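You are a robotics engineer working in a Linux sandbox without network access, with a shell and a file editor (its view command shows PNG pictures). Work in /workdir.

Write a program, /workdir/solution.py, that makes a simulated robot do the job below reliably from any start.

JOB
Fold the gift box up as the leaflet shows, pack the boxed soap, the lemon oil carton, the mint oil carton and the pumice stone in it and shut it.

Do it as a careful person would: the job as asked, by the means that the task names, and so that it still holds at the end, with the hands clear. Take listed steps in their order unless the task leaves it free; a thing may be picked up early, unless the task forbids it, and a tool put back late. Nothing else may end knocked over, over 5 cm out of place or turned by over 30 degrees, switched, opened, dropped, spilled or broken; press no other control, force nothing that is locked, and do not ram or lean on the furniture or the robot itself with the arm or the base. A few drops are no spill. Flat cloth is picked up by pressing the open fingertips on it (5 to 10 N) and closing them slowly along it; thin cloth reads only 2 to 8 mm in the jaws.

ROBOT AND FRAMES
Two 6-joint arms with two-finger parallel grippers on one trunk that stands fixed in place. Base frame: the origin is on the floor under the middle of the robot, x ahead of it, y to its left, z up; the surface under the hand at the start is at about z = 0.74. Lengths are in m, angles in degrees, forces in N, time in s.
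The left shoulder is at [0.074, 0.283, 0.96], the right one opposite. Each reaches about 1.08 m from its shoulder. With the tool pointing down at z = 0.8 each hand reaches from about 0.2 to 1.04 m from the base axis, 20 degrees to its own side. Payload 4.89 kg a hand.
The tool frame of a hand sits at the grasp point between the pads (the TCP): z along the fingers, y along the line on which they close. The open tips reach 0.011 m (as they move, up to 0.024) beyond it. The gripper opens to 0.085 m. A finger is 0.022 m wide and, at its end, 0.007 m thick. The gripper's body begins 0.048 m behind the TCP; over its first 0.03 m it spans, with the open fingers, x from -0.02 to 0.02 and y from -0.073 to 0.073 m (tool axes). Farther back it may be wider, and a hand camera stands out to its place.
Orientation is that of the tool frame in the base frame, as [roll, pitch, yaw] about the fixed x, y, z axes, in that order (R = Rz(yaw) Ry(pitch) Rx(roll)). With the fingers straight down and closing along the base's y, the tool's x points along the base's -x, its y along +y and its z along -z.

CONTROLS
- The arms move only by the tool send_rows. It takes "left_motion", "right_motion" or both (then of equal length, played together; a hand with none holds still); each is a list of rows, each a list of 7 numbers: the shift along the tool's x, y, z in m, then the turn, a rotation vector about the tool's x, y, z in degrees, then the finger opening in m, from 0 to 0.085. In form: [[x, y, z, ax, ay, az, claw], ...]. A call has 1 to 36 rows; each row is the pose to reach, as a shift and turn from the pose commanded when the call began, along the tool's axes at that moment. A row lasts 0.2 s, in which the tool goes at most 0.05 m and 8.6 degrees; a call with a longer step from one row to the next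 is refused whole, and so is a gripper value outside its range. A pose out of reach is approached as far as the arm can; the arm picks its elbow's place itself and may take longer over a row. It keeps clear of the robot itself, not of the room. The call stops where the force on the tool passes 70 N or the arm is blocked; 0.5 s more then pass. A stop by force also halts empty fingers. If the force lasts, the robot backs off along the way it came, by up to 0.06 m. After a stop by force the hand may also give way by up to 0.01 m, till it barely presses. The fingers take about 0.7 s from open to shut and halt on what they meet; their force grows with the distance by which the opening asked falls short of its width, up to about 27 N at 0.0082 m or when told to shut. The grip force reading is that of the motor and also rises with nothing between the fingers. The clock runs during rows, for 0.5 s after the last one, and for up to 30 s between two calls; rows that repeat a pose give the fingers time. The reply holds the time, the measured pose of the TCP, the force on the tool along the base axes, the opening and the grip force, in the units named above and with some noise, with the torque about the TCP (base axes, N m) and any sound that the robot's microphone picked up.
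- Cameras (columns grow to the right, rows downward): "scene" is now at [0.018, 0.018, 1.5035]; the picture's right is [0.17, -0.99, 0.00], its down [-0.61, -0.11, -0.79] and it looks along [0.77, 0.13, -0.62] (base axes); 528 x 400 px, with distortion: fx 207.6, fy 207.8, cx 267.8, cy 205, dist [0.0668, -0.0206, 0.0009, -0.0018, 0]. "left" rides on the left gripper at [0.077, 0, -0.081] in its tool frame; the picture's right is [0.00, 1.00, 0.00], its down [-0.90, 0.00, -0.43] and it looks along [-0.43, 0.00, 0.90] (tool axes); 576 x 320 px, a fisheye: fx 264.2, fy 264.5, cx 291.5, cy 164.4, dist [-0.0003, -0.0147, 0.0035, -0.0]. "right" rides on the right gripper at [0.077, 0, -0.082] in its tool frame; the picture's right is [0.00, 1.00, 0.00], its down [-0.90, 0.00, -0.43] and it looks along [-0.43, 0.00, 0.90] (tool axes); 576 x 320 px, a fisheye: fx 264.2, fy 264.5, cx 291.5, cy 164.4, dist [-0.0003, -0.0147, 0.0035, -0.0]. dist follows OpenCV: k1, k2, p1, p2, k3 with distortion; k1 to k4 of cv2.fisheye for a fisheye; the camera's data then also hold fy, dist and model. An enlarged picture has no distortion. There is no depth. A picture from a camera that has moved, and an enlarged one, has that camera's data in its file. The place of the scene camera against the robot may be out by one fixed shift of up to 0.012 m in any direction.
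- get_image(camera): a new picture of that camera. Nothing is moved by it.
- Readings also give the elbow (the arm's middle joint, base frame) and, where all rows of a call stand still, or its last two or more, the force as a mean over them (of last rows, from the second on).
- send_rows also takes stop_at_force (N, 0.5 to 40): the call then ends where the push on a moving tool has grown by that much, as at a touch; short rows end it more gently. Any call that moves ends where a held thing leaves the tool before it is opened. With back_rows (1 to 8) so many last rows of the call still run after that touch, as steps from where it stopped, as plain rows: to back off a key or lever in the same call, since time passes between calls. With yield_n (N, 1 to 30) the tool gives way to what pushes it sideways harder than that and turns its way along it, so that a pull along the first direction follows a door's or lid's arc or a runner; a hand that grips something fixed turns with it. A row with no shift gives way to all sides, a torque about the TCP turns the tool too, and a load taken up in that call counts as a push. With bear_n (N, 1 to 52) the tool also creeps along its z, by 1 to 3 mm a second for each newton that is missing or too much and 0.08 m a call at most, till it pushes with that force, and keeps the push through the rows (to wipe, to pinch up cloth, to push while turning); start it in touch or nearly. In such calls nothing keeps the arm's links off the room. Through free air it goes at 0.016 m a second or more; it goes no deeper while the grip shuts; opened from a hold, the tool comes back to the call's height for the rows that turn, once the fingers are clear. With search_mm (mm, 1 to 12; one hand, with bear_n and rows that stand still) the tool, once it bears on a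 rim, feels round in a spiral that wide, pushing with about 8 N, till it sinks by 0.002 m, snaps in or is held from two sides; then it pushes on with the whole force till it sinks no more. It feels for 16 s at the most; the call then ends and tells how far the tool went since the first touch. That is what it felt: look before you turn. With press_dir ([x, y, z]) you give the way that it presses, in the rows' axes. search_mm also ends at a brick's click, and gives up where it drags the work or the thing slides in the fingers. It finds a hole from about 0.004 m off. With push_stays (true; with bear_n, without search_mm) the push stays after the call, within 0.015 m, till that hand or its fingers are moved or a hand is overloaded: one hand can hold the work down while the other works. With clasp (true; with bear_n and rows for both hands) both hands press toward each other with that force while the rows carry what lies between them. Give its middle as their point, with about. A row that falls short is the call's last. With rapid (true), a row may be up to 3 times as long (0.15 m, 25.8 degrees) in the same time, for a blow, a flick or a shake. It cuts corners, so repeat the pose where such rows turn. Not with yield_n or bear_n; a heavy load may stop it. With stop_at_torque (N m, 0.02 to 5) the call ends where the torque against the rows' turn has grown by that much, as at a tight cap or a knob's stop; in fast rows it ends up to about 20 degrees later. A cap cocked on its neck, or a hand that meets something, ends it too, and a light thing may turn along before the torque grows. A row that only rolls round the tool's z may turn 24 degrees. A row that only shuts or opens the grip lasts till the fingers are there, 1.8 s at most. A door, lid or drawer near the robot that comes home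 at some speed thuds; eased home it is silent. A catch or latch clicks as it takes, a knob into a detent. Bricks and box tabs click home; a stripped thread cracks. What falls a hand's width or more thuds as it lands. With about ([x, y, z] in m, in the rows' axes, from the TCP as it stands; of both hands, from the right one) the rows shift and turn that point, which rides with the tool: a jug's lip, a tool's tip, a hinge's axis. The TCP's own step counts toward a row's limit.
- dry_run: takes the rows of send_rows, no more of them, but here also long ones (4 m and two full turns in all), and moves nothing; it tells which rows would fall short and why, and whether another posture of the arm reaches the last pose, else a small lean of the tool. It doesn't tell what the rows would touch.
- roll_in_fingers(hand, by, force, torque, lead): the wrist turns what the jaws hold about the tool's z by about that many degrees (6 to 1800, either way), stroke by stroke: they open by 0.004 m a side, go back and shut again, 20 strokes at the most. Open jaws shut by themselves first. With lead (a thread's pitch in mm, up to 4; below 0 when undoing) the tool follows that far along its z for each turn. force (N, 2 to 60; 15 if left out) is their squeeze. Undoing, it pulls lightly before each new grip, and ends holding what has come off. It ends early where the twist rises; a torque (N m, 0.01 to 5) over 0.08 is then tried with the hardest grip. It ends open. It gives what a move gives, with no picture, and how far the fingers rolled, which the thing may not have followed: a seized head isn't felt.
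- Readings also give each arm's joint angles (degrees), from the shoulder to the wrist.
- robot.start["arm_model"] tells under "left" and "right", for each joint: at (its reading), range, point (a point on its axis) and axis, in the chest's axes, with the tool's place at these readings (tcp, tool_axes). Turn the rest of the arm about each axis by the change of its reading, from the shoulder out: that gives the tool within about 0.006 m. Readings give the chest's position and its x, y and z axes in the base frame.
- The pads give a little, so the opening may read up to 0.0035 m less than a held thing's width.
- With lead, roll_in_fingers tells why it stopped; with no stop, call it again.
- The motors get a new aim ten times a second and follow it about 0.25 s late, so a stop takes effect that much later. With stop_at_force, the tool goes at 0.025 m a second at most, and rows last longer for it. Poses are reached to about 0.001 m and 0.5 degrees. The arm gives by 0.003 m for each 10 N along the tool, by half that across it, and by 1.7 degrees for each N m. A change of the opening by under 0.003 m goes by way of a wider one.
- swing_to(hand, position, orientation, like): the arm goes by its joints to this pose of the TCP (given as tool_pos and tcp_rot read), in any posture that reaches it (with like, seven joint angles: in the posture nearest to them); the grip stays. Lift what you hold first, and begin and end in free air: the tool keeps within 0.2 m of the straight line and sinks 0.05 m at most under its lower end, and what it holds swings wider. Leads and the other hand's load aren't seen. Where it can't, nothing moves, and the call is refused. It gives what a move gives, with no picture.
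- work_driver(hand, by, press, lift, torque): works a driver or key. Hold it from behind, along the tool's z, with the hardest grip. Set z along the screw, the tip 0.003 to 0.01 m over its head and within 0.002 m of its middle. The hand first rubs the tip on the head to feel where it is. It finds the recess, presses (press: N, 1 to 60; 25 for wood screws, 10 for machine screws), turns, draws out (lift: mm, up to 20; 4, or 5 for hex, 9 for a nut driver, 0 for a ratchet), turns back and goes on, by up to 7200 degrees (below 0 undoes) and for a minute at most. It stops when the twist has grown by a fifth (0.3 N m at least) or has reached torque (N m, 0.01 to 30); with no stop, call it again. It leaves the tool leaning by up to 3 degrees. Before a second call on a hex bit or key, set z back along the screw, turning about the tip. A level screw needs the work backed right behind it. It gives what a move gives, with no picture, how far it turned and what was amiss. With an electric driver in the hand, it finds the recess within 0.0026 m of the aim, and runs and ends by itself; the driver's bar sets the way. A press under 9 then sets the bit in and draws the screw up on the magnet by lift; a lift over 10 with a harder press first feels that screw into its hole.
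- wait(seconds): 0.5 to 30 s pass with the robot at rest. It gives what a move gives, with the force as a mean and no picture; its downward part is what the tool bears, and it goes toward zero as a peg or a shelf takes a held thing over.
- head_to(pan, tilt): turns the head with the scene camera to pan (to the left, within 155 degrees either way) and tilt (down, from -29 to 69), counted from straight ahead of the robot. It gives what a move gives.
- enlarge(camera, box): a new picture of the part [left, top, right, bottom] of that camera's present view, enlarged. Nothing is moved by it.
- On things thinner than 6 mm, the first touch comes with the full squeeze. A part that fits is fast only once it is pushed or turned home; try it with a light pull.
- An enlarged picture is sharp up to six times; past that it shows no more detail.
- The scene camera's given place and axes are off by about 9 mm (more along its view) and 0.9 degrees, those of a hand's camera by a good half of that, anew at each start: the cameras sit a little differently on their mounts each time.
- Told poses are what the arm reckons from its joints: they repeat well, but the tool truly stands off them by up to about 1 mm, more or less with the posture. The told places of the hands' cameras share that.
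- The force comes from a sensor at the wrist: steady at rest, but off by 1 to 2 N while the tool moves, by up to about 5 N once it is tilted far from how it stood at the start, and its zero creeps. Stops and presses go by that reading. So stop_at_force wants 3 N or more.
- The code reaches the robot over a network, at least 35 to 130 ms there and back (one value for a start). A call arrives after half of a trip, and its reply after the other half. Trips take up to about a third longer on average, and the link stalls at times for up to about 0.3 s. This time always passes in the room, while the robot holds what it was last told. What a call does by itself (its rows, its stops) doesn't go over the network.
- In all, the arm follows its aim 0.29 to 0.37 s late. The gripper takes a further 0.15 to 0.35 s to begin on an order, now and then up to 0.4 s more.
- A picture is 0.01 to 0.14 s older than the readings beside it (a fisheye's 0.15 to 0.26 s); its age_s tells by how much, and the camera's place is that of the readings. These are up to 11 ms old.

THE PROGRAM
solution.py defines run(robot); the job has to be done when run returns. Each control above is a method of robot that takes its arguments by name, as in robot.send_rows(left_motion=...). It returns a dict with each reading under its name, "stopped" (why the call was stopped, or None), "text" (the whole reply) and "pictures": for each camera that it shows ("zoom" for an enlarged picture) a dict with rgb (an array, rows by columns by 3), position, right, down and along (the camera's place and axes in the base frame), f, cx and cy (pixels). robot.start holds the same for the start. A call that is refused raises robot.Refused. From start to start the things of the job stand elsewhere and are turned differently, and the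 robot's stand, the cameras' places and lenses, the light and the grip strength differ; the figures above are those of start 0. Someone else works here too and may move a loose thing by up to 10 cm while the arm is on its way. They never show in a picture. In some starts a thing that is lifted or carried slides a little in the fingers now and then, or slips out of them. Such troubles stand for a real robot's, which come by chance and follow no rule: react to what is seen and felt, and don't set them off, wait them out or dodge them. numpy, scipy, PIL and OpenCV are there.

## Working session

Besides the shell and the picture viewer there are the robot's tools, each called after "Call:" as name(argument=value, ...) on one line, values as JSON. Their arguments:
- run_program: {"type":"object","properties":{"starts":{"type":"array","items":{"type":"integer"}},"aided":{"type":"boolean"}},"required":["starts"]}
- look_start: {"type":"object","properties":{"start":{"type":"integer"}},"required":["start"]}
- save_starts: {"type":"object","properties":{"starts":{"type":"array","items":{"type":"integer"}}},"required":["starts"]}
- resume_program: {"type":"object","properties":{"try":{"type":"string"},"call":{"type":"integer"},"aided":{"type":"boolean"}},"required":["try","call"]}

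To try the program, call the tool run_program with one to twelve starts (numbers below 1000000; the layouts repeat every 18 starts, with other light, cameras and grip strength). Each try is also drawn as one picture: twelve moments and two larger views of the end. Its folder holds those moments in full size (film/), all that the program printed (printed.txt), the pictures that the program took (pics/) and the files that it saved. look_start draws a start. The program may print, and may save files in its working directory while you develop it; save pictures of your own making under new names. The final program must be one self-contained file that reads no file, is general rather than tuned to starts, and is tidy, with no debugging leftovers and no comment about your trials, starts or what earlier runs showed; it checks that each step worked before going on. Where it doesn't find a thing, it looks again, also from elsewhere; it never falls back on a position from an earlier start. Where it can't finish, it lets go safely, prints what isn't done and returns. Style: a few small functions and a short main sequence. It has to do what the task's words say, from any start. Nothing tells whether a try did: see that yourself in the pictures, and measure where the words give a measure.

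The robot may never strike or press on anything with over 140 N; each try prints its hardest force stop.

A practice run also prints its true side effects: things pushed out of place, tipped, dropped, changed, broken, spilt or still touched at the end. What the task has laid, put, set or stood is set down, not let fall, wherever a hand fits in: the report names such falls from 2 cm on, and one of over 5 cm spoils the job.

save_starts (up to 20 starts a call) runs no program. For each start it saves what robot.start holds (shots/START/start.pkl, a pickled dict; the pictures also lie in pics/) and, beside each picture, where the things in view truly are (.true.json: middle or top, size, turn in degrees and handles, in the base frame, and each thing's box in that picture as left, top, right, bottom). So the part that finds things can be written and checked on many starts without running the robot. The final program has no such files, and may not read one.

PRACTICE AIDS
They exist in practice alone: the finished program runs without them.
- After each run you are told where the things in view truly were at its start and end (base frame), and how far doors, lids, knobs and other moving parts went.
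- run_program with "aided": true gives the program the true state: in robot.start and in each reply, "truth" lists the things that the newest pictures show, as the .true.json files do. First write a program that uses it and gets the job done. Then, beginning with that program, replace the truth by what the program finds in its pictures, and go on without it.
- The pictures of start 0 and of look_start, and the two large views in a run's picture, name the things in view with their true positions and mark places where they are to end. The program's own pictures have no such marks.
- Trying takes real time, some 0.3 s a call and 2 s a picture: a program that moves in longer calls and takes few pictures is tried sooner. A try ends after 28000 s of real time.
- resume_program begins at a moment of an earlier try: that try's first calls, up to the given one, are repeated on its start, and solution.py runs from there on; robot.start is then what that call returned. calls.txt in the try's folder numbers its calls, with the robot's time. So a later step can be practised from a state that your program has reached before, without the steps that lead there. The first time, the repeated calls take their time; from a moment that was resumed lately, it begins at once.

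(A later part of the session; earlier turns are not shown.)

```bash
cd /workdir; cat src/e_actions.py src/f_steps.py
```

```text
# ---------------------------------------------------------------- folding

def pin(job, hand, at, newtons):
    """Presses the box to the table until this hand is moved again."""
    hand.travel(backed(raised(at, 6), 75))
    job.confirm()
    if hand.touch(raised(at, 6), 8, 5):
        raise Trouble("the hand met something on its way down")
    hand.press(-Z, newtons, 1, push_stays=True)


def lift_edge(hand, length):
    """Feels for the table and a flat panel's free edge, and lifts the edge.  Returns where it was."""
    start = corner_at(length + 8, 0, 1, yaw=SKEW)
    hand.travel(raised(start, 75))
    hand.fly([raised(start, 7)])
    level = hand.where().tip[2] + 0.7 if hand.touch(raised(start, -3), 3) else -0.5
    hand.go([raised(start, level)], 5)
    if not hand.touch(corner_at(length - 8, level, 1, yaw=SKEW), 1.5):
        raise Trouble("the edge of a panel was not felt")
    edge = length + 8 + hand.where().tip[0] - start.tip[0]
    hand.go(lift_path(length, edge, level), 20)
    hand.go(carry_path(length, edge, level), 20)
    return edge


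def crease(name, length, top, newtons, job, hand, _):
    """Bends a panel up to the angle `top`; pressing it there for a while makes the crease keep."""
    hand, shift = hand.within(panel_frame(name)), 0.0
    first = 62 if length < 60 else 44
    if job.shape[name] < 25:
        shift = lift_edge(hand, length) - length
    else:
        first = min(first, job.shape[name] - 10)
        behind = corner_at(length + 15, 12, -1, lean=25)
        hand.travel(raised(behind, 65))
        hand.fly([behind])
    hand.go([push_pose(length, angle, shift) for angle in (*np.arange(first, top, 8), top)], 12)
    if newtons:
        hand.press(np.array([-sin(top), 0, cos(top)]), newtons, 5)
    leave = [push_pose(length, angle, shift) for angle in (135, 120, 105, 90, 75, 60) if angle <= top]
    hand.fly(leave + [raised(push_pose(length + 12, 55), 45)])


def fold_ear(s, t, job, hand, _):
    approach, push, bend, leave = ear_paths(s, t)
    hand.travel(approach[0])
    hand.fly(approach[1:])
    hand.go(push, 6)
    hand.go(bend, 5)
    job.arms.wait(4)
    hand.fly(leave, 10)


def roll_in(job, hand, _):
    """Rolls the inner wall over the ears and presses its tabs home."""
    approach, rise, over, squeeze = roll_paths()
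    hand.travel(approach[0])
    hand.fly(approach[1:])
    hand.go(rise, 8)
    hand.go(over, 4)
    hand.go([at for at in squeeze for _ in range(3)], 4)
    hand.grip(0)
    hand.grip(30)
    over_rim = pose((0, -68, 52), down(0))
    hand.fly([opened(raised(over_rim, 15), 30)] + [raised(over_rim, 15)] * 4 + [over_rim])
    hand.press(-Z, 20, 3)
    hand.fly([raised(over_rim, 50)])


def raise_back(job, hand, _):
    """Swings the back wall up by one of the lid's wings."""
    s = (-1, 1)[hand.way // 2]
    hand.travel(backed(wing_grip(s, 0, 30), 60))
    hand.fly([wing_grip(s, 0, 30)])
    if hand.grip(0) < 0.8:
        hand.grip(30)
        raise Trouble("the lid's wing was missed")
    hand.go([wing_grip(s, back) for back in range(5, 91, 5)], 20)
    job.arms.wait(4)
    hand.go([wing_grip(s, back) for back in range(85, 54, -5)], 20)
    hand.grip(30)
    hand.fly([backed(wing_grip(s, 55, 30), 60)])


def shut(job, back_hand, front_hand):
    """One hand folds the lid over while the other stops the box and then tucks the flap in."""
    approach, over = lid_paths()
    stop = front_push((0, -74, 38), 35)
    aside = front_push((0, -100, 38), 35)
    front_hand.travel(raised(aside, 55))
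    back_hand.travel(approach[0])
    job.confirm()
    front_hand.fly([aside, stop])
    back_hand.fly(approach[1:])
    back_hand.go(over, 8)
    front_hand.fly([aside, pose((0, -120, 125), down(-90, 18))])
    back_hand, front_hand = (hand.within(on_table(0, -7, 0)) for hand in (back_hand, front_hand))
    back_hand.go([lid_straddle(62, 70)], 2)
    front_hand.fly([flap_push(60, 35, 29, 20)])
    front_hand.go([flap_push(*at) for at in ((60, 45, 29), (60, 60, 27), (60, 75, 25), (61, 90, 23), (62, 108, 21))], 3)
    for lid, radius, width in ((66, 21, 67), (71, 21, 64), (76, 20, 61), (80, 16, 61)):
        job.arms.move({front_hand.name: front_hand.world([flap_push(lid, 108, radius)] * 2),
                       back_hand.name: back_hand.world([lid_straddle(lid + 1, width)] * 2)}, 3)
    back_hand.go([lid_straddle(84, 61)], 3)
    front_hand.fly([pose((0, -100, 70), down(-90, 18))])
    back_hand.go([lid_straddle(lid, 61) for lid in (86, 90)], 3)
    front_hand.fly([front_push((0, -80, 75), 18), front_push((0, -58, 70), 18), front_push((0, -58, 53), 18)])
    front_hand.press(-Z, 10, 4)
    front_hand.fly([front_push((0, -58, 110), 18)])
    back_hand.fly([pose((0, 80, 120), lid_straddle(90, 61).axes, 70)], 10)


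# ---------------------------------------------------------------- packing

def grips(name):
    """The ways to hold one of the goods, in its frame: across it or by its ends, upright or leaning."""
    length, width, height = GOODS[name].size
    return [pose((0, 0, height - 13), down(yaw + spin, lean, yaw), across)
            for yaw, across in ((0, width), (180, width), (90, length), (270, length))
            for lean in (0, 15, 30) for spin in (0, 180)]


def slot_frames(name):
    return [Frame((*GOODS[name].slot, CARD), turn(Z, yaw)) for yaw in (0, 180)]


def ajar(grip):
    return opened(grip, min(85, grip.width + 26))


def picks(job, name, hand):
    """The grips in which a hand can take one of the goods, each with its margin."""
    others = cKDTree(np.vstack([job.room.tall, job.box(card_points(job.shape)), job.goods_points(but=name)]))
    paths = carried(job.goods[name], stack([stack([ajar(at), raised(ajar(at), 70)]) for at in grips(name)]))
    margins = job.room.freedom(hand, paths, others)[0]
    return [(margin, at) for margin, at in zip(margins, grips(name)) if margin > 0]


def plan_carry(job, name, hand):
    """The grip and the way round in the slot that leave most to spare."""
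    options = []
    for (spare, grip), slot in itertools.product(picks(job, name, hand), slot_frames(name)):
        path = stack([job.box(slot(raised(grip, height))) for height in (0, 70)])
        margin = min(spare, job.room.freedom(hand, stack([path]))[0][0])
        if margin > 0:
            crosswise = grip.width == GOODS[name].size[1]
            options.append((margin + 20 * crosswise - 10 * grip.axes[2, 2], grip, slot))
    if not options:
        raise Trouble(f"the {name} cannot be reached")
    return max(options, key=lambda option: option[0])[1:]


def take(job, name, arm):
    """Grips one of the goods, looking at it again from close by.  Returns the grip and the slot."""
    for _ in range(4):
        grip, slot = plan_carry(job, name, arm)
        expected = job.goods[name]
        job.arms.travel(arm, expected(raised(ajar(grip), 70)))
        if not job.find_good(name, job.eyes.view(arm), 150):
            job.stand_back(arm)
            job.search_goods([name])
        elif effort(place_of(expected), place_of(job.goods[name])) < 0.4:
            break
    else:
        raise Trouble(f"the {name} is not where it was seen")
    hand = Hand(job.arms, arm, job.goods[name])
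    hand.fly([raised(ajar(grip), 65), raised(ajar(grip), 24)])
    if hand.touch(ajar(grip), 6, 6):
        raise Trouble(f"the fingers met something beside the {name}")
    if abs(hand.grip(grip.width - 12) - grip.width) > 6:
        hand.grip(ajar(grip).width)
        raise Trouble(f"the {name} was not gripped squarely")
    return grip, slot


def pack(name, job, hand, _):
    """Carries one of the goods to its slot and sets it down by touch."""
    grip, slot = take(job, name, hand.name)
    holding = job.goods[name].inverse()(job.arms.told[hand.name])
    hand.frame, hand.flip = job.goods[name], False
    hand.fly([raised(holding, 70)], 15, carrying=True)
    for _ in range(3):
        hand.frame = job.box(slot)
        hand.travel(raised(holding, 72), carrying=True)
        if job.glance():
            break
    if job.arms.width(hand.name) < grip.width - 6:
        raise Trouble(f"the {name} slipped out of the fingers")
    hand.frame = job.box(slot)
    hand.fly([raised(holding, 60)], carrying=True)
    hand.touch(raised(holding, -4), 6, 5)
    if hand.where().tip[2] > holding.tip[2] + 12:
        raise Trouble(f"the {name} does not go down into its place")
    hand.grip(grip.width + 7)
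    hand.fly([raised(hand.where(), 80)], 12)
    job.goods[name] = hand.frame


# ---------------------------------------------------------------- sliding the box

def handles(shape):
    """Poses that pinch a side wall, or, while both lie flat, press on one with open fingers."""
    standing = [s for side, s in SIDES.items() if shape[f"{side} side"] > 60]
    if not standing:
        return [pose((112 * s, 0, CARD + 11 * sin(lean)), down(toward + spin, lean, toward), 82)
                for lean in (0, 15, 30) for s in SIDES.values() for toward in (0, 180) for spin in (0, 180)]
    poses = [pose((92.5 * s, 0, 33 - lean / 8), down(toward + spin, lean, toward), 0)
             for lean in (0, 15, 30, 45) for s in standing for toward in (90, 270) for spin in (0, 180)]
    clear = gaps(posture("left", stack(poses)).balls[:, 4:14], cKDTree(card_points(shape))).min(1) > 2
    return list(itertools.compress(poses, clear))


def plan_slide(job, goal):
    """The hand and the handle that take the box farthest toward the goal, and its frames on the way."""
    now, ways = place_of(job.box), handles(job.shape)
    change = difference(now, goal)
    if ways[0].width:
        change /= max(1, np.hypot(*change[:2]) / 120, abs(change[2]) / 45)
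    for part in (1, 0.7, 0.45, 0.25):
        count = int(part * max(np.hypot(*change[:2]) / 10, abs(change[2]) / 3)) + 2
        frames = [on_table(*now + share * change) for share in np.linspace(0, part, count)]
        paths = stack([stack([frame(at) for frame in frames]) for at in ways])
        supported = job.room.depth(paths.tip).min(1) > (50 if ways[0].width else -20)
        margin, hand, way = max((margin * supported[way], hand, -way) for hand in HANDS
                                for way, margin in enumerate(job.room.freedom(hand, paths)[0].clip(0)))
        if margin > 4:
            return hand, ways[-way], frames
    raise Trouble("no hand can slide the box there")


def slide(job, goal):
    name, handle, frames = plan_slide(job, goal)
    hand = Hand(job.arms, name, job.box)
    if handle.width:
        pin(job, hand, handle, 10)
        path = [frame(hand.where()) for frame in frames]
        job.arms.press(name, -Z, 10, path, 5)
    else:
        hand.travel(backed(opened(handle, 24), 65))
        job.confirm()
        hand.fly([opened(handle, 24)], 12)
        hand.grip(0)
        job.arms.move({name: [frame(handle) for frame in frames]}, 12)
        hand.grip(24)
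    job.box = frames[-1]
    job.stand_back(name)


# ---------------------------------------------------------------- the steps of the job

FLOOR_SPOTS = [(x, y, CARD) for x in (0, -35, 35) for y in (0, 32, -25)]
LID_SPOTS = [(x, y, CARD) for x, y in ((0, 180), (-30, 180), (30, 180), (0, 205), (0, 155))]
RIM_SPOTS = [(x, -68, 46) for x in (0, -50, 50)]
FLOOR_SUPPORT = np.array([(x, y, 0) for x in (-80, 80) for y in (-66, 66)], float)
LID_SUPPORT = np.vstack([FLOOR_SUPPORT, [(-80, 235, 0), (80, 235, 0)]])


def stands(name, least, job):
    return job.shape[name] >= least


def is_packed(name, job):
    """Whether one of the goods shows inside the box's walls."""
    for view in job.views:
        rgb, clear, points = view.plan_view(job.box.origin + Z * (CARD + GOODS[name].size[2]), 130, 1.5)
        inside = (abs(job.box.inverse()(points)[..., :2]) < [84, 60]).all(-1)
        if np.sum(is_good(rgb, name) & clear & inside) > 150:
            return True
    return False


def list_steps(job):
    """The steps, in the leaflet's order."""
    steps, shape = [], dict(FLAT)

    def add(name, action, check, result, leads, spots=None, passing=(), support=FLOOR_SUPPORT, helpers=None, hands=HANDS):
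        shapes = [dict(shape), {**shape, **dict(passing)}, {**shape, **result}]
        shape.update(result)
        steps.append(Step(name, action, check, result, stack(leads), holds(spots, shapes) if spots else helpers, support, hands))

    def add_crease(name, length, top, newtons, rest, least, spots=FLOOR_SPOTS, support=FLOOR_SUPPORT):
        start = corner_at(length + 8, 0, 1, yaw=SKEW)
        keys = [raised(start, 75), start, push_pose(length, 60), push_pose(length, top)]
        add(f"fold the {name}", partial(crease, name, length, top, newtons), partial(stands, name, least), {name: rest},
            both_ways([panel_frame(name)(at) for at in keys]), spots, {name: top}, support)

    for side in HANDS:
        add_crease(f"{side} side", 43.3, 143, 11, 83, 72)
    for (s, side), (t, end) in itertools.product(((1, "right"), (-1, "left")), ((-1, "front"), (1, "back"))):
        approach, push, bend, _ = ear_paths(s, t)
        name = f"{side} {end} ear"
        add(f"fold the {name}", partial(fold_ear, s, t), partial(stands, name, 65), {name: 86},
            both_ways([*approach, push[-1], bend[3], bend[-1]]), FLOOR_SPOTS, {name: 150})
    add_crease("front", 92, 92, 0, 45, 30)
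    approach, rise, over, squeeze = roll_paths()
    add("roll the inner wall in", roll_in, partial(stands, "front", 80),
        {"front": 89, "rim": 86, "inner": 93, "left side": 89, "right side": 89, "left front ear": 90, "right front ear": 90},
        both_ways([approach[0], rise[-1], over[-1], squeeze[2], squeeze[-1]]), FLOOR_SPOTS, {"front": 90, "rim": 80})
    for side in HANDS:
        add_crease(f"{side} wing", 35, 140, 8, 84, 72, LID_SPOTS, LID_SUPPORT)
    add_crease("flap", 34.5, 105, 0, 50, 35, LID_SPOTS, LID_SUPPORT)
    swings = [[backed(wing_grip(s, 0, 30), 60)] + [wing_grip(s, back) for back in (0, 30, 60, 90)] for s in (-1, 1)]
    add("raise the back wall", raise_back, partial(stands, "back", 28), {"back": 39},
        both_ways(swings[0]) + both_ways(swings[1]), RIM_SPOTS, {"back": 90})
    for name in GOODS:
        hand = min(HANDS, key=lambda hand: np.linalg.norm(job.goods[name].origin - SHOULDER[hand]))
        leads = [stack([slot(raised(grip, height)) for height in (0, 70)])
                 for _, grip in picks(job, name, hand) for slot in slot_frames(name)]
        add(f"pack the {name}", partial(pack, name), partial(is_packed, name), {}, leads, hands=[hand])
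    approach, over = lid_paths()
    add("shut the box", shut, partial(stands, "lid", 84), {"back": 88, "lid": 92, "flap": 86},
        both_ways([*approach, over[2], over[5], lid_straddle(90, 61)]),
        helpers=stack(both_ways([front_push((0, -74, 38), 35), flap_push(60, 35, 29, 20), flap_push(80, 108, 16)])))
    return steps
```

```bash
cd /workdir; cat src/g_vision.py
```

```text
# ---------------------------------------------------------------- seeing

CARD_COLOUR = np.array([63.0, 122.0, 115.0])
ROOM_COLOUR = np.array([126.0, 123.0, 110.0])
GRAIN = 1.5
OUTLINES = {name: beads([(x, y, 0) for x, y in panel.outline], 9) for name, panel in PANELS.items()}


def disc(radius):
    return cv2.getStructuringElement(cv2.MORPH_ELLIPSE, (2 * radius + 1,) * 2)


def morph(mask, operation, radius):
    return cv2.morphologyEx(mask.astype(np.uint8), operation, disc(radius)) > 0


def sample(image, pixels):
    return ndimage.map_coordinates(image, pixels[:, ::-1].T, order=1, mode="nearest")


def blobs(mask):
    """The connected parts of a mask, the largest first."""
    count, labels, stats, _ = cv2.connectedComponentsWithStats(mask.astype(np.uint8))
    return [labels == label for label in 1 + np.argsort(-stats[1:, cv2.CC_STAT_AREA])[:12]]


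def shares(rgb):
    """Red, green and blue as parts of a pixel's brightness."""
    return np.moveaxis((rgb + 3) / (rgb + 3).sum(-1, keepdims=True), -1, 0)


def is_card(rgb):
    red, green, blue = shares(rgb)
    return (red < 0.275) & (blue - green < 0.06) & (green - blue < 0.10)


def is_wood(rgb):
    red, green, blue = shares(rgb)
    return (abs(red - blue - 0.185) < 0.06) & (abs(green - 0.34) < 0.016) & (rgb[..., 0] > 50)


def hidden_share(balls, eye, points):
    """For each of an arm's postures, the share of the points that it hides from the eye."""
    along = (balls - eye) @ unit(points - eye).T
    across = np.sum((balls - eye) ** 2, -1)[..., None] - along ** 2
    return (across < (BALL_RADII[:, None] + 20) ** 2).any(1).mean(1)


def mount(values):
    """A small shift and turn of a camera."""
    return Frame(values[:3], turn(values[3:], 1))


class View:
    """A picture with its camera's place, balanced in colour, and the parts of it that the arms hide."""

    def __init__(self, camera, picture, error, gain, arms):
        self.camera, self.lens, self.arms = camera, picture, arms
        axes = np.column_stack([picture[axis] for axis in ("right", "down", "along")])
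        self.told = Frame(1000 * np.array(picture["position"]) - Z * TABLE, Rotation.from_matrix(axes).as_matrix())
        self.place = self.told(mount(error))
        self.rgb = cv2.GaussianBlur(np.float32(picture["rgb"] * gain), (0, 0), 0.7)
        self.clear = self.unhidden()
        self.card = morph(is_card(self.rgb) & self.clear, cv2.MORPH_CLOSE, 2)

    def project(self, points):
        x, y, z = np.moveaxis(self.place.inverse()(points), -1, 0)
        lens, off_axis = self.lens, np.hypot(x, y) + 1e-9
        if lens.get("model") == "fisheye":
            angle = np.arctan2(off_axis, z)
            scale = angle * np.polyval([*lens["dist"][::-1], 1], np.minimum(angle, 1.5) ** 2) / off_axis
            x, y = x * scale, y * scale
        else:
            x, y = x / np.maximum(z, 1), y / np.maximum(z, 1)
            if "dist" in lens:
                k1, k2, p1, p2, k3 = lens["dist"]
                square = np.minimum(x * x + y * y, 3)
                scale = np.polyval([k3, k2, k1, 1], square) + 2 * p1 * y + 2 * p2 * x
                x, y = x * scale + p2 * square, y * scale + p1 * square
        return np.stack([lens["cx"] + lens["f"] * x, lens["cy"] + lens.get("fy", lens["f"]) * y], axis=-1)

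    def fill(self, polygons):
        """A mask of polygons in space."""
        mask = np.zeros(self.rgb.shape[:2], np.uint8)
        for polygon in polygons:
            cv2.fillPoly(mask, [np.int32(np.clip(self.project(polygon), -5000, 5000) * 8)], 1, shift=3)
        return mask > 0

    def unhidden(self):
        def ring(centre, radius):
            first = unit(np.cross(centre - self.place.origin, self.place.axes[:, 0]))
            second = unit(np.cross(centre - self.place.origin, first))
            return [centre + radius * (first * cos(angle) + second * sin(angle)) for angle in range(0, 360, 20)]
        rings = []
        for hand, balls in self.arms.items():
            radii = BALL_RADII[:4] + 3 if hand == self.camera else BALL_RADII + 14
            rings += [ring(centre, radius) for centre, radius in zip(balls, radii)
                      if self.place.inverse()(centre)[2] > radius]
        clear = ~self.fill(rings) & morph(ndimage.binary_fill_holes(self.lens["rgb"].max(-1) > 6), cv2.MORPH_ERODE, 3)
        return cv2.erode(np.uint8(clear), disc(2), borderValue=0) > 0

    def plan_view(self, centre, half, step):
        """The picture laid on the level plane through `centre`: its colours, clear parts and points."""
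        offsets = np.arange(-half, half, step)
        points = centre + np.stack([*np.meshgrid(offsets, offsets), np.zeros((len(offsets),) * 2)], axis=-1)
        pixels = np.float32(self.project(points))
        return (cv2.remap(self.rgb, pixels, None, cv2.INTER_LINEAR),
                cv2.remap(np.uint8(self.clear), pixels, None, cv2.INTER_NEAREST) > 0, points)

    def faces(self, box, shape):
        """For each panel, the outline of the face that is turned to the camera, on the flat blank."""
        frames, eye = fold(shape), box.inverse()(self.place.origin)
        return {name: outline + Z * CARD * (frames[name].inverse()(eye)[2] > 0) for name, outline in OUTLINES.items()}

    def silhouette(self, box, shape):
        frames = fold(shape)
        mask = self.fill(box(frames[name](face)) for name, face in self.faces(box, shape).items())
        return morph(mask, cv2.MORPH_CLOSE, 2)

    def mismatch(self, box, shape):
        """The area, in square mm at the box, by which the box so placed and folded differs from the picture."""
        pixel = np.linalg.norm(box.origin - self.place.origin) / self.lens["f"]
        return np.sum((self.silhouette(box, shape) != self.card) & self.clear) * pixel ** 2

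    def contour(self, box, shape):
        """For each panel, those points of its outline that bound the box in the clear part of the picture."""
        frames, edge = fold(shape), ~morph(self.silhouette(box, shape), cv2.MORPH_ERODE, 2) & self.clear
        return {name: face[sample(np.float32(edge), self.project(box(frames[name](face)))) > 0.5]
                for name, face in self.faces(box, shape).items()}

    @cached_property
    def field(self):
        """The distance to the card's edge in pixels, at twice the picture's size; negative on the card."""
        rgb = cv2.resize(self.rgb, None, fx=2, fy=2)
        redness, card = rgb @ np.float32([2, -1, -1]), morph(is_card(rgb), cv2.MORPH_CLOSE, 4)
        halfway = (cv2.erode(redness, disc(6)) + cv2.dilate(redness, disc(6))) / 2
        card = morph(card, cv2.MORPH_ERODE, 2) | morph(card, cv2.MORPH_DILATE, 3) & (redness < halfway)
        card = np.uint8(morph(card, cv2.MORPH_CLOSE, 4))
        outside, inside = (cv2.distanceTransform(mask, cv2.DIST_L2, 5) for mask in (1 - card, card))
        return cv2.GaussianBlur(outside - inside, (0, 0), 1.5) / 2

    @cached_property
    def edges(self):
        """From 0 to 1, how much each pixel looks like a cut edge: a thin streak on the card or its contour."""
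        red = np.log(self.rgb[..., 0] + 20)
        thin = cv2.morphologyEx(red, cv2.MORPH_CLOSE, disc(3)) - cv2.morphologyEx(red, cv2.MORPH_OPEN, disc(3))
        field = self.field[::2, ::2]
        edges = np.maximum(np.minimum(thin / 0.25, 1) * (field < 2), abs(field) < 1.5) * self.clear
        return cv2.GaussianBlur(np.float32(edges), (0, 0), 1.5)

    def misses(self, contour, box, frames):
        points = np.vstack([frames[name](points) for name, points in contour.items()])
        return sample(self.field, 2 * self.project(box(points)) + 0.5)


def fit_card(views, model, values, spreads, scales):
    """Adjusts the values, from which `model` makes a box and its shape, till its contour fits the views."""
    def misses(values):
        box, shape = model(values)
        frames = fold(shape)
        return np.concatenate([view.misses(contour, box, frames) for view, contour in zip(views, contours)])

    expected = values = np.array(values, float)
    spreads = np.array(spreads, float)
    for scale in scales:
        contours = [view.contour(*model(values)) for view in views]
        miss = misses(values)
        slopes = np.array([misses(values + step) - miss for step in 0.05 * np.eye(len(values))]) / 0.05
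        weighted = slopes / (1 + (miss / scale) ** 2) ** 2 / (2 * scale ** 2)
        values = values - np.linalg.solve(weighted @ slopes.T + np.diag(spreads ** -2.0),
                                          weighted @ miss + (values - expected) / spreads ** 2)
    return values, np.mean(abs(misses(values)) < 2.5) if len(miss) > 30 else 0.0


def fit_box(views, box, shape):
    """The box's place and crease angles, and the part of its contour that fits."""
    def model(values):
        return on_table(*values[:3]), {**shape, **dict(zip(bent, values[3:]))}
    bent = [name for name, angle in shape.items() if abs(angle) > 3 or "ear" in name and shape[PANELS[name].parent] > 3]
    values, fitting = fit_card(views, model, [*place_of(box), *(shape[name] for name in bent)],
                               [20, 20, 8] + [4] * len(bent), (8, 4, 2, 1, 1))
    return *model(values), fitting


def ear_angle(views, box, shape, name):
    """An ear's angle, told by its cut edges, since its outline mostly lies against other card."""
    outline, angles = OUTLINES[name] + Z * CARD / 2, np.arange(-12, 112, 3)
    edge = outline[(abs(outline[:, 1]) > 80) & (abs(outline[:, 0]) > 100)]
    scores = [sum(sample(view.edges, view.project(box(fold({**shape, name: angle})[name](edge)))).mean()
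                  for view in views) for angle in angles]
    return angles[np.argmax(scores)]


def search_box(view, shape):
    """The rough place of the box anywhere in a view, or None."""
    _, _, points = view.plan_view(np.zeros(3), 1400, 6)
    on_card = sample(np.float32(view.card), view.project(points.reshape(-1, 3))).reshape(points.shape[:2]) > 0.5
    on_card &= view.place.inverse()(points)[..., 2] > 0.6 * np.linalg.norm(points - view.place.origin, axis=-1)
    found = []
    for blob in blobs(morph(on_card, cv2.MORPH_OPEN, 3))[:2]:
        seen, middle = view.project(points[blob]).mean(0), points[blob].mean(0)
        slope = (view.project(middle + [X, Y]) - view.project(middle)).T
        for yaw in range(0, 360, 10):
            shift = np.linalg.solve(slope, seen - np.argwhere(view.silhouette(on_table(*middle[:2], yaw), shape)).mean(0)[::-1])
            box = on_table(*middle[:2] + shift, yaw)
            found.append((view.mismatch(box, shape), box))
    fits = [fit_box([view], box, shape) for _, box in sorted(found, key=lambda option: option[0])[:5]]
    return min((box for box, _, fitting in fits if fitting > 0.75), key=lambda box: view.mismatch(box, shape), default=None)


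def search_room(view, box):
    """The table's near edge and what stands on it, and the middle of the board with the goods."""
    rgb, clear, points = view.plan_view(box.origin, 900, 5)
    blank = sample(np.float32(view.silhouette(box, FLAT)), view.project(points.reshape(-1, 3))).reshape(clear.shape) > 0
    wood = blobs(morph(is_wood(rgb) & clear, cv2.MORPH_OPEN, 2) | blank)[0] & ~blank
    corners = cv2.boxPoints(cv2.minAreaRect(np.float32(points[wood][:, :2])))
    normal = max(unit(corners - np.roll(corners, 1, axis=0)), key=lambda side: side @ box.origin[:2])
    # The table's front face shows as a strip before its edge.
    offset = np.percentile(points[wood][:, :2] @ normal, 0.3) + 20
    table = cv2.fillConvexPoly(np.zeros(wood.shape, np.uint8), np.int32((corners - points[0, 0, :2]) / 5), 1)
    covered = morph(table, cv2.MORPH_ERODE, 10) & clear & ~is_wood(rgb) & ~morph(blank, cv2.MORPH_DILATE, 2)
    obstacles, board = [], None
    for blob in blobs(morph(morph(covered, cv2.MORPH_OPEN, 2), cv2.MORPH_CLOSE, 6)):
        if board is None and np.sum(is_good(rgb, "boxed soap")[blob]) > 20:
            blob = ndimage.binary_fill_holes(blob)
            board, heights = points[blob].mean(0), [0, BOARD]
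        else:
            blob, heights = blob & ~morph(blob, cv2.MORPH_ERODE, 2), range(0, 301, 20)
        obstacles += [points[::2, ::2][blob[::2, ::2]] + Z * height for height in heights]
    if board is None:
        raise Trouble("the board with the goods is not in sight")
    return Room(normal, offset, np.vstack(obstacles)), board + Z * BOARD


def is_good(rgb, name):
    """The pixels that have the colour of one of the goods, labels included."""
    red, green, blue = shares(rgb)
    lit = rgb.sum(-1) > 110
    colours = {"boxed soap": (red - green > 0.09) & (blue > green - 0.025),
               "lemon oil carton": (green - blue > 0.2) & (red > green),
               "mint oil carton": (green - blue > 0.11) & (green - red > 0.13)}
    cartons = {name: morph(colour & lit, cv2.MORPH_CLOSE, 14) for name, colour in colours.items()}
    if name in cartons:
        return cartons[name]
    grey = (abs(red - blue - 0.05) < 0.065) & (abs(red - green - 0.02) < 0.04) & lit
    return grey & ~morph(np.any(list(cartons.values()), axis=0), cv2.MORPH_DILATE, 3)


def edge_ways(image, faint):
    """Edges as complex numbers: twice their direction, and a size that nears 1 above a `faint` contrast."""
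    slopes = np.atleast_3d(cv2.Sobel(image, -1, 1, 0) + 1j * cv2.Sobel(image, -1, 0, 1)) / 8
    return np.sum(slopes ** 2, -1) / (np.sum(abs(slopes) ** 2, -1) + faint ** 2)


def likeness(name, yaw, foot):
    """How a good looks laid on the level of its top: its top alone, and with its sides down to `foot`."""
    offsets = GRAIN * np.arange(-45, 46)
    points, good = np.dstack(np.meshgrid(offsets, offsets)), GOODS[name]
    layers = []
    for part in np.linspace(0, 1, 9):
        beyond = abs((points - part * foot) @ turn(Z, yaw)[:2, :2]) - np.array(good.size[:2]) / 2 + good.rounding
        layers.append(np.clip(0.5 - (np.linalg.norm(beyond.clip(0), axis=-1) - good.rounding) / GRAIN, 0, 1))
    return layers[0], layers[0] + np.max(layers, axis=0)


def search_good(view, name, around, half, yaws):
    """The frame of one of the goods that stands near `around` and at its level, or None."""
    height, eye = GOODS[name].size[2], view.place.origin - around
    rgb, clear, points = view.plan_view(around + Z * height, half, GRAIN)
    edges, colour = edge_ways(np.log(rgb + 20), 0.05) * clear, np.float32(is_good(rgb, name) & clear)
    found = []
    for yaw in yaws:
        top, whole = likeness(name, yaw, eye[:2] * height / eye[2])
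        outline = edge_ways(whole, 0.3)
        scores = correlate(edges, outline, "same").real / abs(outline).sum() * correlate(colour, top, "same") / top.sum()
        found.append((scores.max(), yaw, points.reshape(-1, 3)[scores.argmax()]))
    score, yaw, middle = max(found, key=lambda option: option[0])
    search_good.score = score
    return Frame(middle - Z * height, turn(Z, yaw)) if score > 0.45 else None


class Eyes:
    """Takes pictures, and knows how each camera sits on its mount and tints what it sees."""

    def __init__(self, robot, arms):
        self.robot, self.arms = robot, arms
        self.errors = dict.fromkeys(("scene", *HANDS), np.zeros(6))
        self.gains, self.wide = {}, None
        self.head = 1000 * np.array(robot.start["pictures"]["scene"]["position"]) - Z * TABLE

    def view(self, camera, picture=None):
        picture = picture or self.robot.get_image(camera=camera)["pictures"][camera]
        gain = self.gains.get(camera, ROOM_COLOUR / np.median(picture["rgb"], (0, 1)) if camera == "scene" else 1)
        return View(camera, picture, self.errors[camera], gain, {hand: self.arms.balls(hand) for hand in HANDS})

    def renewed(self, view):
        """The same picture, with what has been learnt of its camera since."""
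        return View(view.camera, view.lens, self.errors[view.camera], self.gains.get(view.camera, 1), view.arms)

    def overview(self):
        self.wide = self.view("scene")
        return self.wide

    def close_up(self, points):
        """An enlarged picture from the scene camera that takes these points in."""
        pixels, size = self.wide.project(points), np.array(self.wide.rgb.shape[1::-1])
        half = size * min(0.5, max((np.ptp(pixels, axis=0) + 22) / size) / 2)
        middle = np.clip((pixels.min(0) + pixels.max(0)) / 2, half, size - half)
        reply = self.robot.enlarge(camera="scene", box=[int(edge) for edge in (*middle - half, *middle + half)])
        return self.view("scene", reply["pictures"]["zoom"])

    def balanced(self, view, box):
        """The same picture, with its camera's tint taken out by the known colour of the card."""
        blank = morph(view.silhouette(box, FLAT), cv2.MORPH_ERODE, 3) & view.clear
        if blank.any() and view.camera not in self.gains:
            self.gains[view.camera] = CARD_COLOUR / np.median(view.lens["rgb"][blank], axis=0)
        return self.renewed(view)

    def calibrate(self, views, box):
        """Fits the flat blank's place and the errors of all mounts to views from several sides."""
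        def model(values):
            self.errors = dict(zip(self.errors, values[3:].reshape(-1, 6)))
            for view in views:
                view.place = view.told(mount(self.errors[view.camera]))
            return on_table(*values[:3]), FLAT
        spreads = [60, 60, 5] + [9, 9, 12, 0.9, 0.9, 0.9] + [5, 5, 6, 0.5, 0.5, 0.5] * 2
        values, fitting = fit_card(views, model, [*place_of(box), *np.zeros(18)], spreads,
                                   (30, 20, 12, 8, 4, 2, 1, 1, 1))
        return model(values)[0], fitting
```

```bash
cd /workdir; cat src/h_main.py dev/trace.py dev/v.py; ls runs | tail -15; ls runs/047_start5 | head -80
```

```text
# ---------------------------------------------------------------- the job

class Job:
    """The arms, the cameras and all that is known of the room, the box and the goods."""

    def __init__(self, robot):
        self.robot, self.arms = robot, Arms(robot)
        self.eyes = Eyes(robot, self.arms)
        self.room = self.box = None
        self.shape, self.goods, self.views = dict(FLAT), {}, []

    def survey(self):
        """Finds the blank, the table and the goods, turning the head to other sides if need be."""
        pan, tilt = self.robot.start["head pan, tilt"]
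        for attempt, swing in enumerate((0, 0, -25, 25, -55, 55)):
            if attempt:
                self.robot.head_to(pan=pan + swing, tilt=(tilt + 42) / 2)
            ahead = np.array([distance * heading(pan + swing + side)
                              for distance in range(600, 1101, 50) for side in range(-27, 28, 3)])
            for hand in HANDS:
                tips = [distance * heading(-side * SIDES[hand]) + 290 * Z
                        for distance in (680, 760, 840, 920) for side in (55, 65, 75, 85)]
                self.unblock(hand, [rolled_to(hand, tip, -Z, 0, 85) for tip in tips], ahead)
            try:
                return self.take_stock()
            except Trouble as trouble:
                print(f"survey: {trouble}")
        raise Trouble("the things of the job were not found")

    def take_stock(self):
        """Looks at the blank from several sides, which also tells how the cameras sit."""
        eyes = self.eyes
        wide = eyes.overview()
        self.box = search_box(wide, FLAT)
        if not self.box:
            raise Trouble("the blank is not in sight")
        wide = eyes.balanced(wide, self.box)
        self.room, board = search_room(wide, self.box)
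        views = [eyes.close_up(self.box(card_points(FLAT)))]
        goods_view = eyes.close_up(board + 150 * np.array([X, -X, Y, -Y]))
        near = min(HANDS, key=lambda hand: np.linalg.norm(self.box.origin - SHOULDER[hand]))
        for hand in (near, other(near)):
            self.note_things()
            if hand == near:
                inward = bearing(self.box.origin) + 100 * SIDES[hand]
                self.arms.travel(hand, pose(self.box((0, 40, 215)) + 50 * heading(inward), down(inward), 85))
                views.append(eyes.balanced(eyes.view(hand), self.box))
            self.stand_back(hand)
            views.append(eyes.balanced(eyes.view(hand), self.box))
        self.box, fitting = eyes.calibrate(views, self.box)
        if fitting < 0.85:
            raise Trouble("the views of the blank disagree")
        eyes.wide = eyes.renewed(wide)
        self.room, board = search_room(eyes.wide, self.box)
        self.goods = {name: Frame(board) for name in GOODS}
        self.search_goods([name for name in GOODS if not self.find_good(name, eyes.renewed(goods_view), 190)])

    def goods_points(self, but=None):
        return np.vstack([np.empty((0, 3))] + [frame(block_points(GOODS[name].size))
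                                               for name, frame in self.goods.items() if name != but])

    def note_things(self):
        card = self.box(card_points(self.shape))
        self.arms.things = cKDTree(np.vstack([self.room.obstacles.data, card, self.goods_points()]))

    def unblock(self, hand, poses, points):
        """Takes a hand to the first of the poses in which its arm hides least of the points."""
        slack, roll, balls = posture(hand, stack(poses))
        cramped = (slack < 15) | (abs(roll) > 170) | (gaps(balls, self.arms.things).min(1) < 10)
        hidden = hidden_share(balls, self.eyes.head, points)
        self.arms.travel(hand, poses[np.argmin(cramped + hidden + 0.003 * np.arange(len(poses)))])

    def stand_back(self, *hands):
        """Takes hands to where they hide nothing and their cameras see the box."""
        self.note_things()
        points = np.vstack([self.box(card_points(self.shape)), self.goods_points()[::4]])
        for hand in hands:
            offsets = [distance * heading(bearing(self.box.origin) - side * SIDES[hand])
                       for distance in (320, 400, 480) for side in (112, 127, 97, 142, 82)]
            self.unblock(hand, [pose(self.box.origin + offset + 270 * Z, down(bearing(offset), 18), 85)
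                                for offset in offsets], points)

    def look(self, before=None):
        """With the hands clear, finds the box and how far its creases have come from the angles `before`."""
        before = before or {}
        shapes = [{**self.shape, **{name: angle + part * (self.shape[name] - angle) for name, angle in before.items()}}
                  for part in ((1, 0.5, 0) if before else (1,))]
        outline = np.vstack([card_points(shape) for shape in shapes])
        hand_views = [self.eyes.view(hand) for hand in HANDS]
        for attempt in range(4):
            self.views = [self.eyes.close_up(self.box(outline)), *hand_views]
            fits = [fit_box(self.views, self.box, shape) for shape in shapes]
            scores = [sum(view.mismatch(box, shape) for view in self.views) + 150 * index
                      for index, (box, shape, _) in enumerate(fits)]
            box, shape, fitting = fits[np.argmin(scores)]
            if fitting > 0.72:
                self.box = box
                self.shape.update({name: ear_angle(self.views, box, shape, name) if "ear" in name else shape[name]
                                   for name in before})
                return self.note_things()
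            self.box = search_box(self.eyes.overview(), shapes[attempt % len(shapes)]) or self.box
        raise Trouble("the box is not to be made out")

    def glance(self):
        """With a hand over the box, tells whether it still stands where it did; if not, notes where it went."""
        view = self.eyes.close_up(self.box(card_points(self.shape)))
        box, _, fitting = fit_box([view], self.box, self.shape)
        if fitting > 0.6 and np.hypot(*(box.origin - self.box.origin)[:2]) < 5:
            return True
        if fitting <= 0.6:
            box = search_box(self.eyes.overview(), self.shape)
        if not box:
            return not view.clear[view.silhouette(self.box, self.shape)].mean() > 0.5
        self.box = box
        self.note_things()
        return False

    def confirm(self):
        if not self.glance():
            raise Trouble("the box is no longer where it stood")

    def find_good(self, name, view, half):
        """Looks for one of the goods round its last known place, on the board or off it."""
        last = self.goods[name]
        frame = search_good(view, name, last.origin, half, range(0, 180, 10))
        if frame:
            level = BOARD if self.room.ground.query(frame.origin[:2])[0] < 9 else 0
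            frame = search_good(view, name, frame.origin * [1, 1, 0] + Z * level, 70,
                                place_of(frame)[2] + np.arange(-12, 13, 2))
        if frame:
            yaw = place_of(last)[2]
            self.goods[name] = Frame(frame.origin, turn(Z, yaw + wrap(place_of(frame)[2] - yaw, 180)))
            self.note_things()
        return bool(frame)

    def search_goods(self, names):
        """Looks farther afield for goods, with each camera in turn."""
        for name in names:
            around = self.goods[name].origin + np.array([X, -X, Y, -Y])[:, None] * [[180], [380]]
            views = [partial(self.eyes.close_up, around[:, 0]), partial(self.eyes.close_up, around[:, 1]),
                     *(partial(self.eyes.view, hand) for hand in HANDS)]
            if not any(self.find_good(name, view(), 450) for view in views):
                raise Trouble(f"the {name} is not in sight")

    def make_room(self, steps):
        """Slides the box, where need be, to a place at which the next steps can be done."""
        if self.room.margins(steps[:1], place_of(self.box), 6):
            return
        outline = card_points(self.shape)
        goal, margins = self.room.work_place(steps, outline, place_of(self.box))
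        for _ in range(6):
            slide(self, self.room.slide_toward(outline, place_of(self.box), goal))
            self.look()
            if len(self.room.margins(steps, place_of(self.box), min(15, min(margins) - 4))) >= len(margins):
                return
            if effort(place_of(self.box), goal) < 0.1:
                return

    def attempt(self, step):
        choice = self.room.choose(step, self.box)
        if choice.margin <= 0:
            raise Trouble("it is out of reach")
        lead = Hand(self.arms, choice.hand, self.box, choice.lead)
        helper = Hand(self.arms, other(choice.hand), self.box)
        if step.helpers is not None and step.helpers.tip.shape[1] == 1:
            pin(self, helper, pick(step.helpers, (choice.helper, 0)), 22)
        else:
            helper.flip = choice.helper == 1
        step.action(self, lead, helper)
        self.shape.update(step.result)
        self.stand_back(lead.name, *[helper.name] * (step.helpers is not None))

    def do_next(self, steps):
        """Does the first of the steps, and again until it is seen to have worked."""
        step = steps[0]
        for _ in range(4):
            before = {name: self.shape[name] for name in step.result}
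            try:
                self.make_room(steps)
                self.attempt(step)
            except Trouble as trouble:
                print(f"{step.name}: {trouble}")
                self.stand_back(*HANDS)
                self.shape.update(step.result)
            self.look(before)
            if step.check(self):
                return
        raise Trouble(f"could not {step.name}")


def run(robot):
    job, steps = Job(robot), []
    try:
        job.survey()
        steps = list_steps(job)
        while steps:
            job.do_next(steps)
            steps.pop(0)
        print("The box is folded, packed and shut.")
    except (Trouble, robot.Refused) as trouble:
        print(f"Stopped: {trouble}.  Not done:", ", ".join(step.name for step in steps) or "everything")

def _trace():
    import pickle, time, traceback, os
    G=globals(); T={}; fresh={}; N=[0]; t0=time.time(); J=[]; LIMIT=G.get('LIMIT',1900); MAXFAIL=G.get('MAXFAIL',3); fails=[0]
    TN={'front':'front wall','rim':'wall top','inner':'inner wall','back':'back wall','lid':'lid','flap':'lid flap'}
    for s in HANDS: TN.update({f'{s} side':f'{s} side',f'{s} front ear':f'{s} front ear',f'{s} back ear':f'{s} back ear',f'{s} wing':f'{s} lid wing'})
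    ab=lambda n:''.join(w[0] for w in n.split()) if ' ' in n else n[:3]
    tp=lambda t:np.array([t['centre'][0]*1000,t['centre'][1]*1000,t['yaw']])
    log=open('log.txt','w'); f=lambda a:' '.join('%.1f'%x for x in a)
    def P(*a): print(*a,file=log,flush=True)
    G['P']=P
    def say(*a): P('!!',*a); print(*a) if 'Stopped' in str(a) or 'The box is' in str(a) else 0
    class Proxy:
        def __init__(s,r): s.r,s.start,s.Refused=r,r.start,r.Refused
        def __getattr__(s,k):
            def call(**a):
                if time.time()-t0>LIMIT: P('TIME LIMIT'); raise SystemExit
                r=getattr(s.r,k)(**a); N[0]+=1
                for t in r.get('truth',[]): T[t['name']]=fresh[t['name']]=t
                if k=='send_rows':
                    h=[h for h in HANDS if h+'_motion' in a]
                    if J and J[0].box:
                        A=J[0].arms; old=A.reply; A.reply=r; B=J[0].box
                        P(f"     #{N[0]} {r['t']:.0f}s n{len(a[h[0]+'_motion'])}",*[f"{x[0]} {f(B.inverse()(A.measured(x).tip))} w{A.width(x):.1f} F {f(A.force(x)@B.axes)}" for x in h],(r['stopped'] or '')[:110],r.get('heard') or '',
                          ' '.join(f"{ab(n)}={t['now']:.0f}" for n in J[1:] and J[1].result or () for t in r.get('truth',[]) if t['name']=='gift box '+TN[n])); A.reply=old
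                return r
            return call
    def wrap_(cls,name,after=None,before=None):
        o=getattr(cls,name)
        def w(self,*a,**k):
            if before: before(self,*a)
            r=o(self,*a,**k)
            if after: after(self,r,*a)
            return r
        setattr(cls,name,w)
    def err(box): return f(difference(tp(T['gift box']),place_of(box))) if 'gift box' in T else ''
    def dump(tag,job,views,**k):
        pickle.dump(dict(views=[(v.camera,v.lens,v.arms) for v in views],errors=job.eyes.errors,gains=job.eyes.gains,box=place_of(job.box),shape=dict(job.shape),truth=dict(T),**k),open(f'{N[0]:03d}_{tag}.pkl','wb'))
    def state(job):
        return dict(errors=job.eyes.errors,gains=job.eyes.gains,box=place_of(job.box),shape=dict(job.shape),wide=(job.eyes.wide.lens,job.eyes.wide.arms),room=(job.room.normal[:2],job.room.offset,np.array(job.room.obstacles.data)),goods={n:(g.origin,g.axes) for n,g in job.goods.items()},widths={h:job.arms.told[h].width for h in HANDS})
    def looked(job,r,*a):
        P(f"  look #{N[0]} at",f(place_of(job.box)),'err',err(job.box),'fit %.2f'%fit_box(job.views,job.box,job.shape)[2],' '.join(f"{ab(n)}={x:.0f}/{fresh.get('gift box '+TN[n],{}).get('now',np.nan):.0f}" for n,x in job.shape.items() if abs(x)>2))
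        dump('look',job,job.views,before=a[0] if a else None); fresh.clear()
    wrap_(Job,'look',looked)
    wrap_(Job,'glance',lambda job,r:P('  glance',r,'err',err(job.box)))
    def good(job,r,name,view,half):
        d=difference(tp(T[name]),place_of(job.goods[name])) if name in T else np.zeros(3); d[2]=wrap(d[2],180)
        P('  good',name,view.camera,r,'%.2f'%search_good.score,'err',f(d),'z',job.goods[name].origin[2]); dump('good',job,[view],name=name,at=job.goods[name].origin)
    wrap_(Job,'find_good',good)
    def cal(e,r,views,box): P('  calibrated err',err(r[0]),'fit %.2f'%r[1],{k:f(v) for k,v in e.errors.items()}); dump('cal',J[0],views+[e.wide])
    wrap_(Eyes,'calibrate',cal)
    wrap_(Job,'survey',before=lambda job:J.append(job),after=lambda job,r:P('  room',round(bearing(job.room.normal)),round(job.room.offset),len(job.room.obstacles.data)))
    def att(job,step):
        c=job.room.choose(step,job.box); h=''; J[1:]=[step]
        if c.helper is not None:
            z=-step.helpers.axes[c.helper,0][:,2]; h=f'{f(step.helpers.tip[c.helper,0,:2])} to {bearing(z):.0f} lean {np.degrees(np.arccos(z[2])):.0f}'
        P(f'== #{N[0]} real {time.time()-t0:.0f} cpu {time.process_time():.0f}',step.name,'%.0f'%c.margin,c.hand,c.lead,h)
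        pickle.dump(dict(state(job),step=step.name),open(f'{N[0]:03d}_state.pkl','wb'))
        if G.get('STOP_AT') and step.name.startswith(G['STOP_AT']): raise SystemExit
        fails[0]+=J[2:3]==[] and last[0]==step.name; last[0]=step.name
        if fails[0]>MAXFAIL: P('TOO MANY FAILS'); raise SystemExit
    last=[None]; wrap_(Job,'attempt',before=att)
    wrap_(Room,'work_place',lambda room,r,*a:P(f'  goal cpu {time.process_time():.0f}',f(r[0]),np.round(r[1])))
    ps=plan_slide
    def plan(job,goal):
        r=ps(job,goal); P('  slide',r[0],f(r[1].tip),'toward',f(goal),'to',f(place_of(r[2][-1]))); return r
    G['plan_slide']=plan
    real_print=print
    def pr(*a,**k):
        if k: return real_print(*a,**k)
        P('!!',*a); real_print(str(' '.join(map(str,a)))[:110])
    G['print']=pr
    r0=run
    def run_(robot):
        try: r0(Proxy(robot))
        except SystemExit: pass
        except Exception: P(traceback.format_exc()); real_print(traceback.format_exc()[-400:])
        real_print('last:',last[0],'real %.0f'%(time.time()-t0))
    G['run']=run_
_trace()
import os; os.environ['OMP_NUM_THREADS']='1'; os.environ['OPENBLAS_NUM_THREADS']='1'
import glob,pickle,json,time,sys
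for f in sorted(glob.glob('/workdir/src/*.py')): exec(compile(open(f).read(),f,'exec'))
from PIL import Image
np.set_printoptions(precision=1,suppress=True,linewidth=170)
def shot(i):
    s=pickle.load(open(f'/workdir/shots/{i}/start.pkl','rb'))
    T={t['name']:t for c in ('scene','left','right') for t in json.load(open(f'/workdir/shots/{i}/pics/000_{c}.true.json'))['things']}
    class R: start=s
    return s,T,Arms(R)
def tplace(t): return np.array([t['centre'][0]*1000,t['centre'][1]*1000,t['yaw']])
def sheet(ims,nc,path='/workdir/dev/o.png',scale=1):
    ims=[cv2.resize(np.uint8(np.clip(m,0,255)),None,fx=scale,fy=scale,interpolation=cv2.INTER_AREA if scale<1 else cv2.INTER_NEAREST) for m in ims]
    h=max(m.shape[0] for m in ims); w=max(m.shape[1] for m in ims); W=Image.new('RGB',(w*nc,h*((len(ims)+nc-1)//nc)))
    for i,m in enumerate(ims): W.paste(Image.fromarray(m),(w*(i%nc),h*(i//nc)))
    W.save(path)
def load(p):
    d=pickle.load(open(p,'rb')); d['V']=[View(c,l,d['errors'][c],d['gains'].get(c,1),a) for c,l,a in d['views']]; return d
046_start10
046_start13
046_start3
046_start5
046_start9
047_start0
047_start1
047_start10
047_start13
047_start2
047_start3
047_start4
047_start5
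047_start6
047_start9
011_cal.pkl
011_good.pkl
011_state.pkl
030_look.pkl
040_look.pkl
040_state.pkl
059_look.pkl
059_state.pkl
074_look.pkl
074_state.pkl
089_look.pkl
089_state.pkl
104_look.pkl
104_state.pkl
119_look.pkl
119_state.pkl
137_look.pkl
137_state.pkl
157_look.pkl
157_state.pkl
calls.txt
film
film.png
log.txt
pics
printed.txt
solution.py
```

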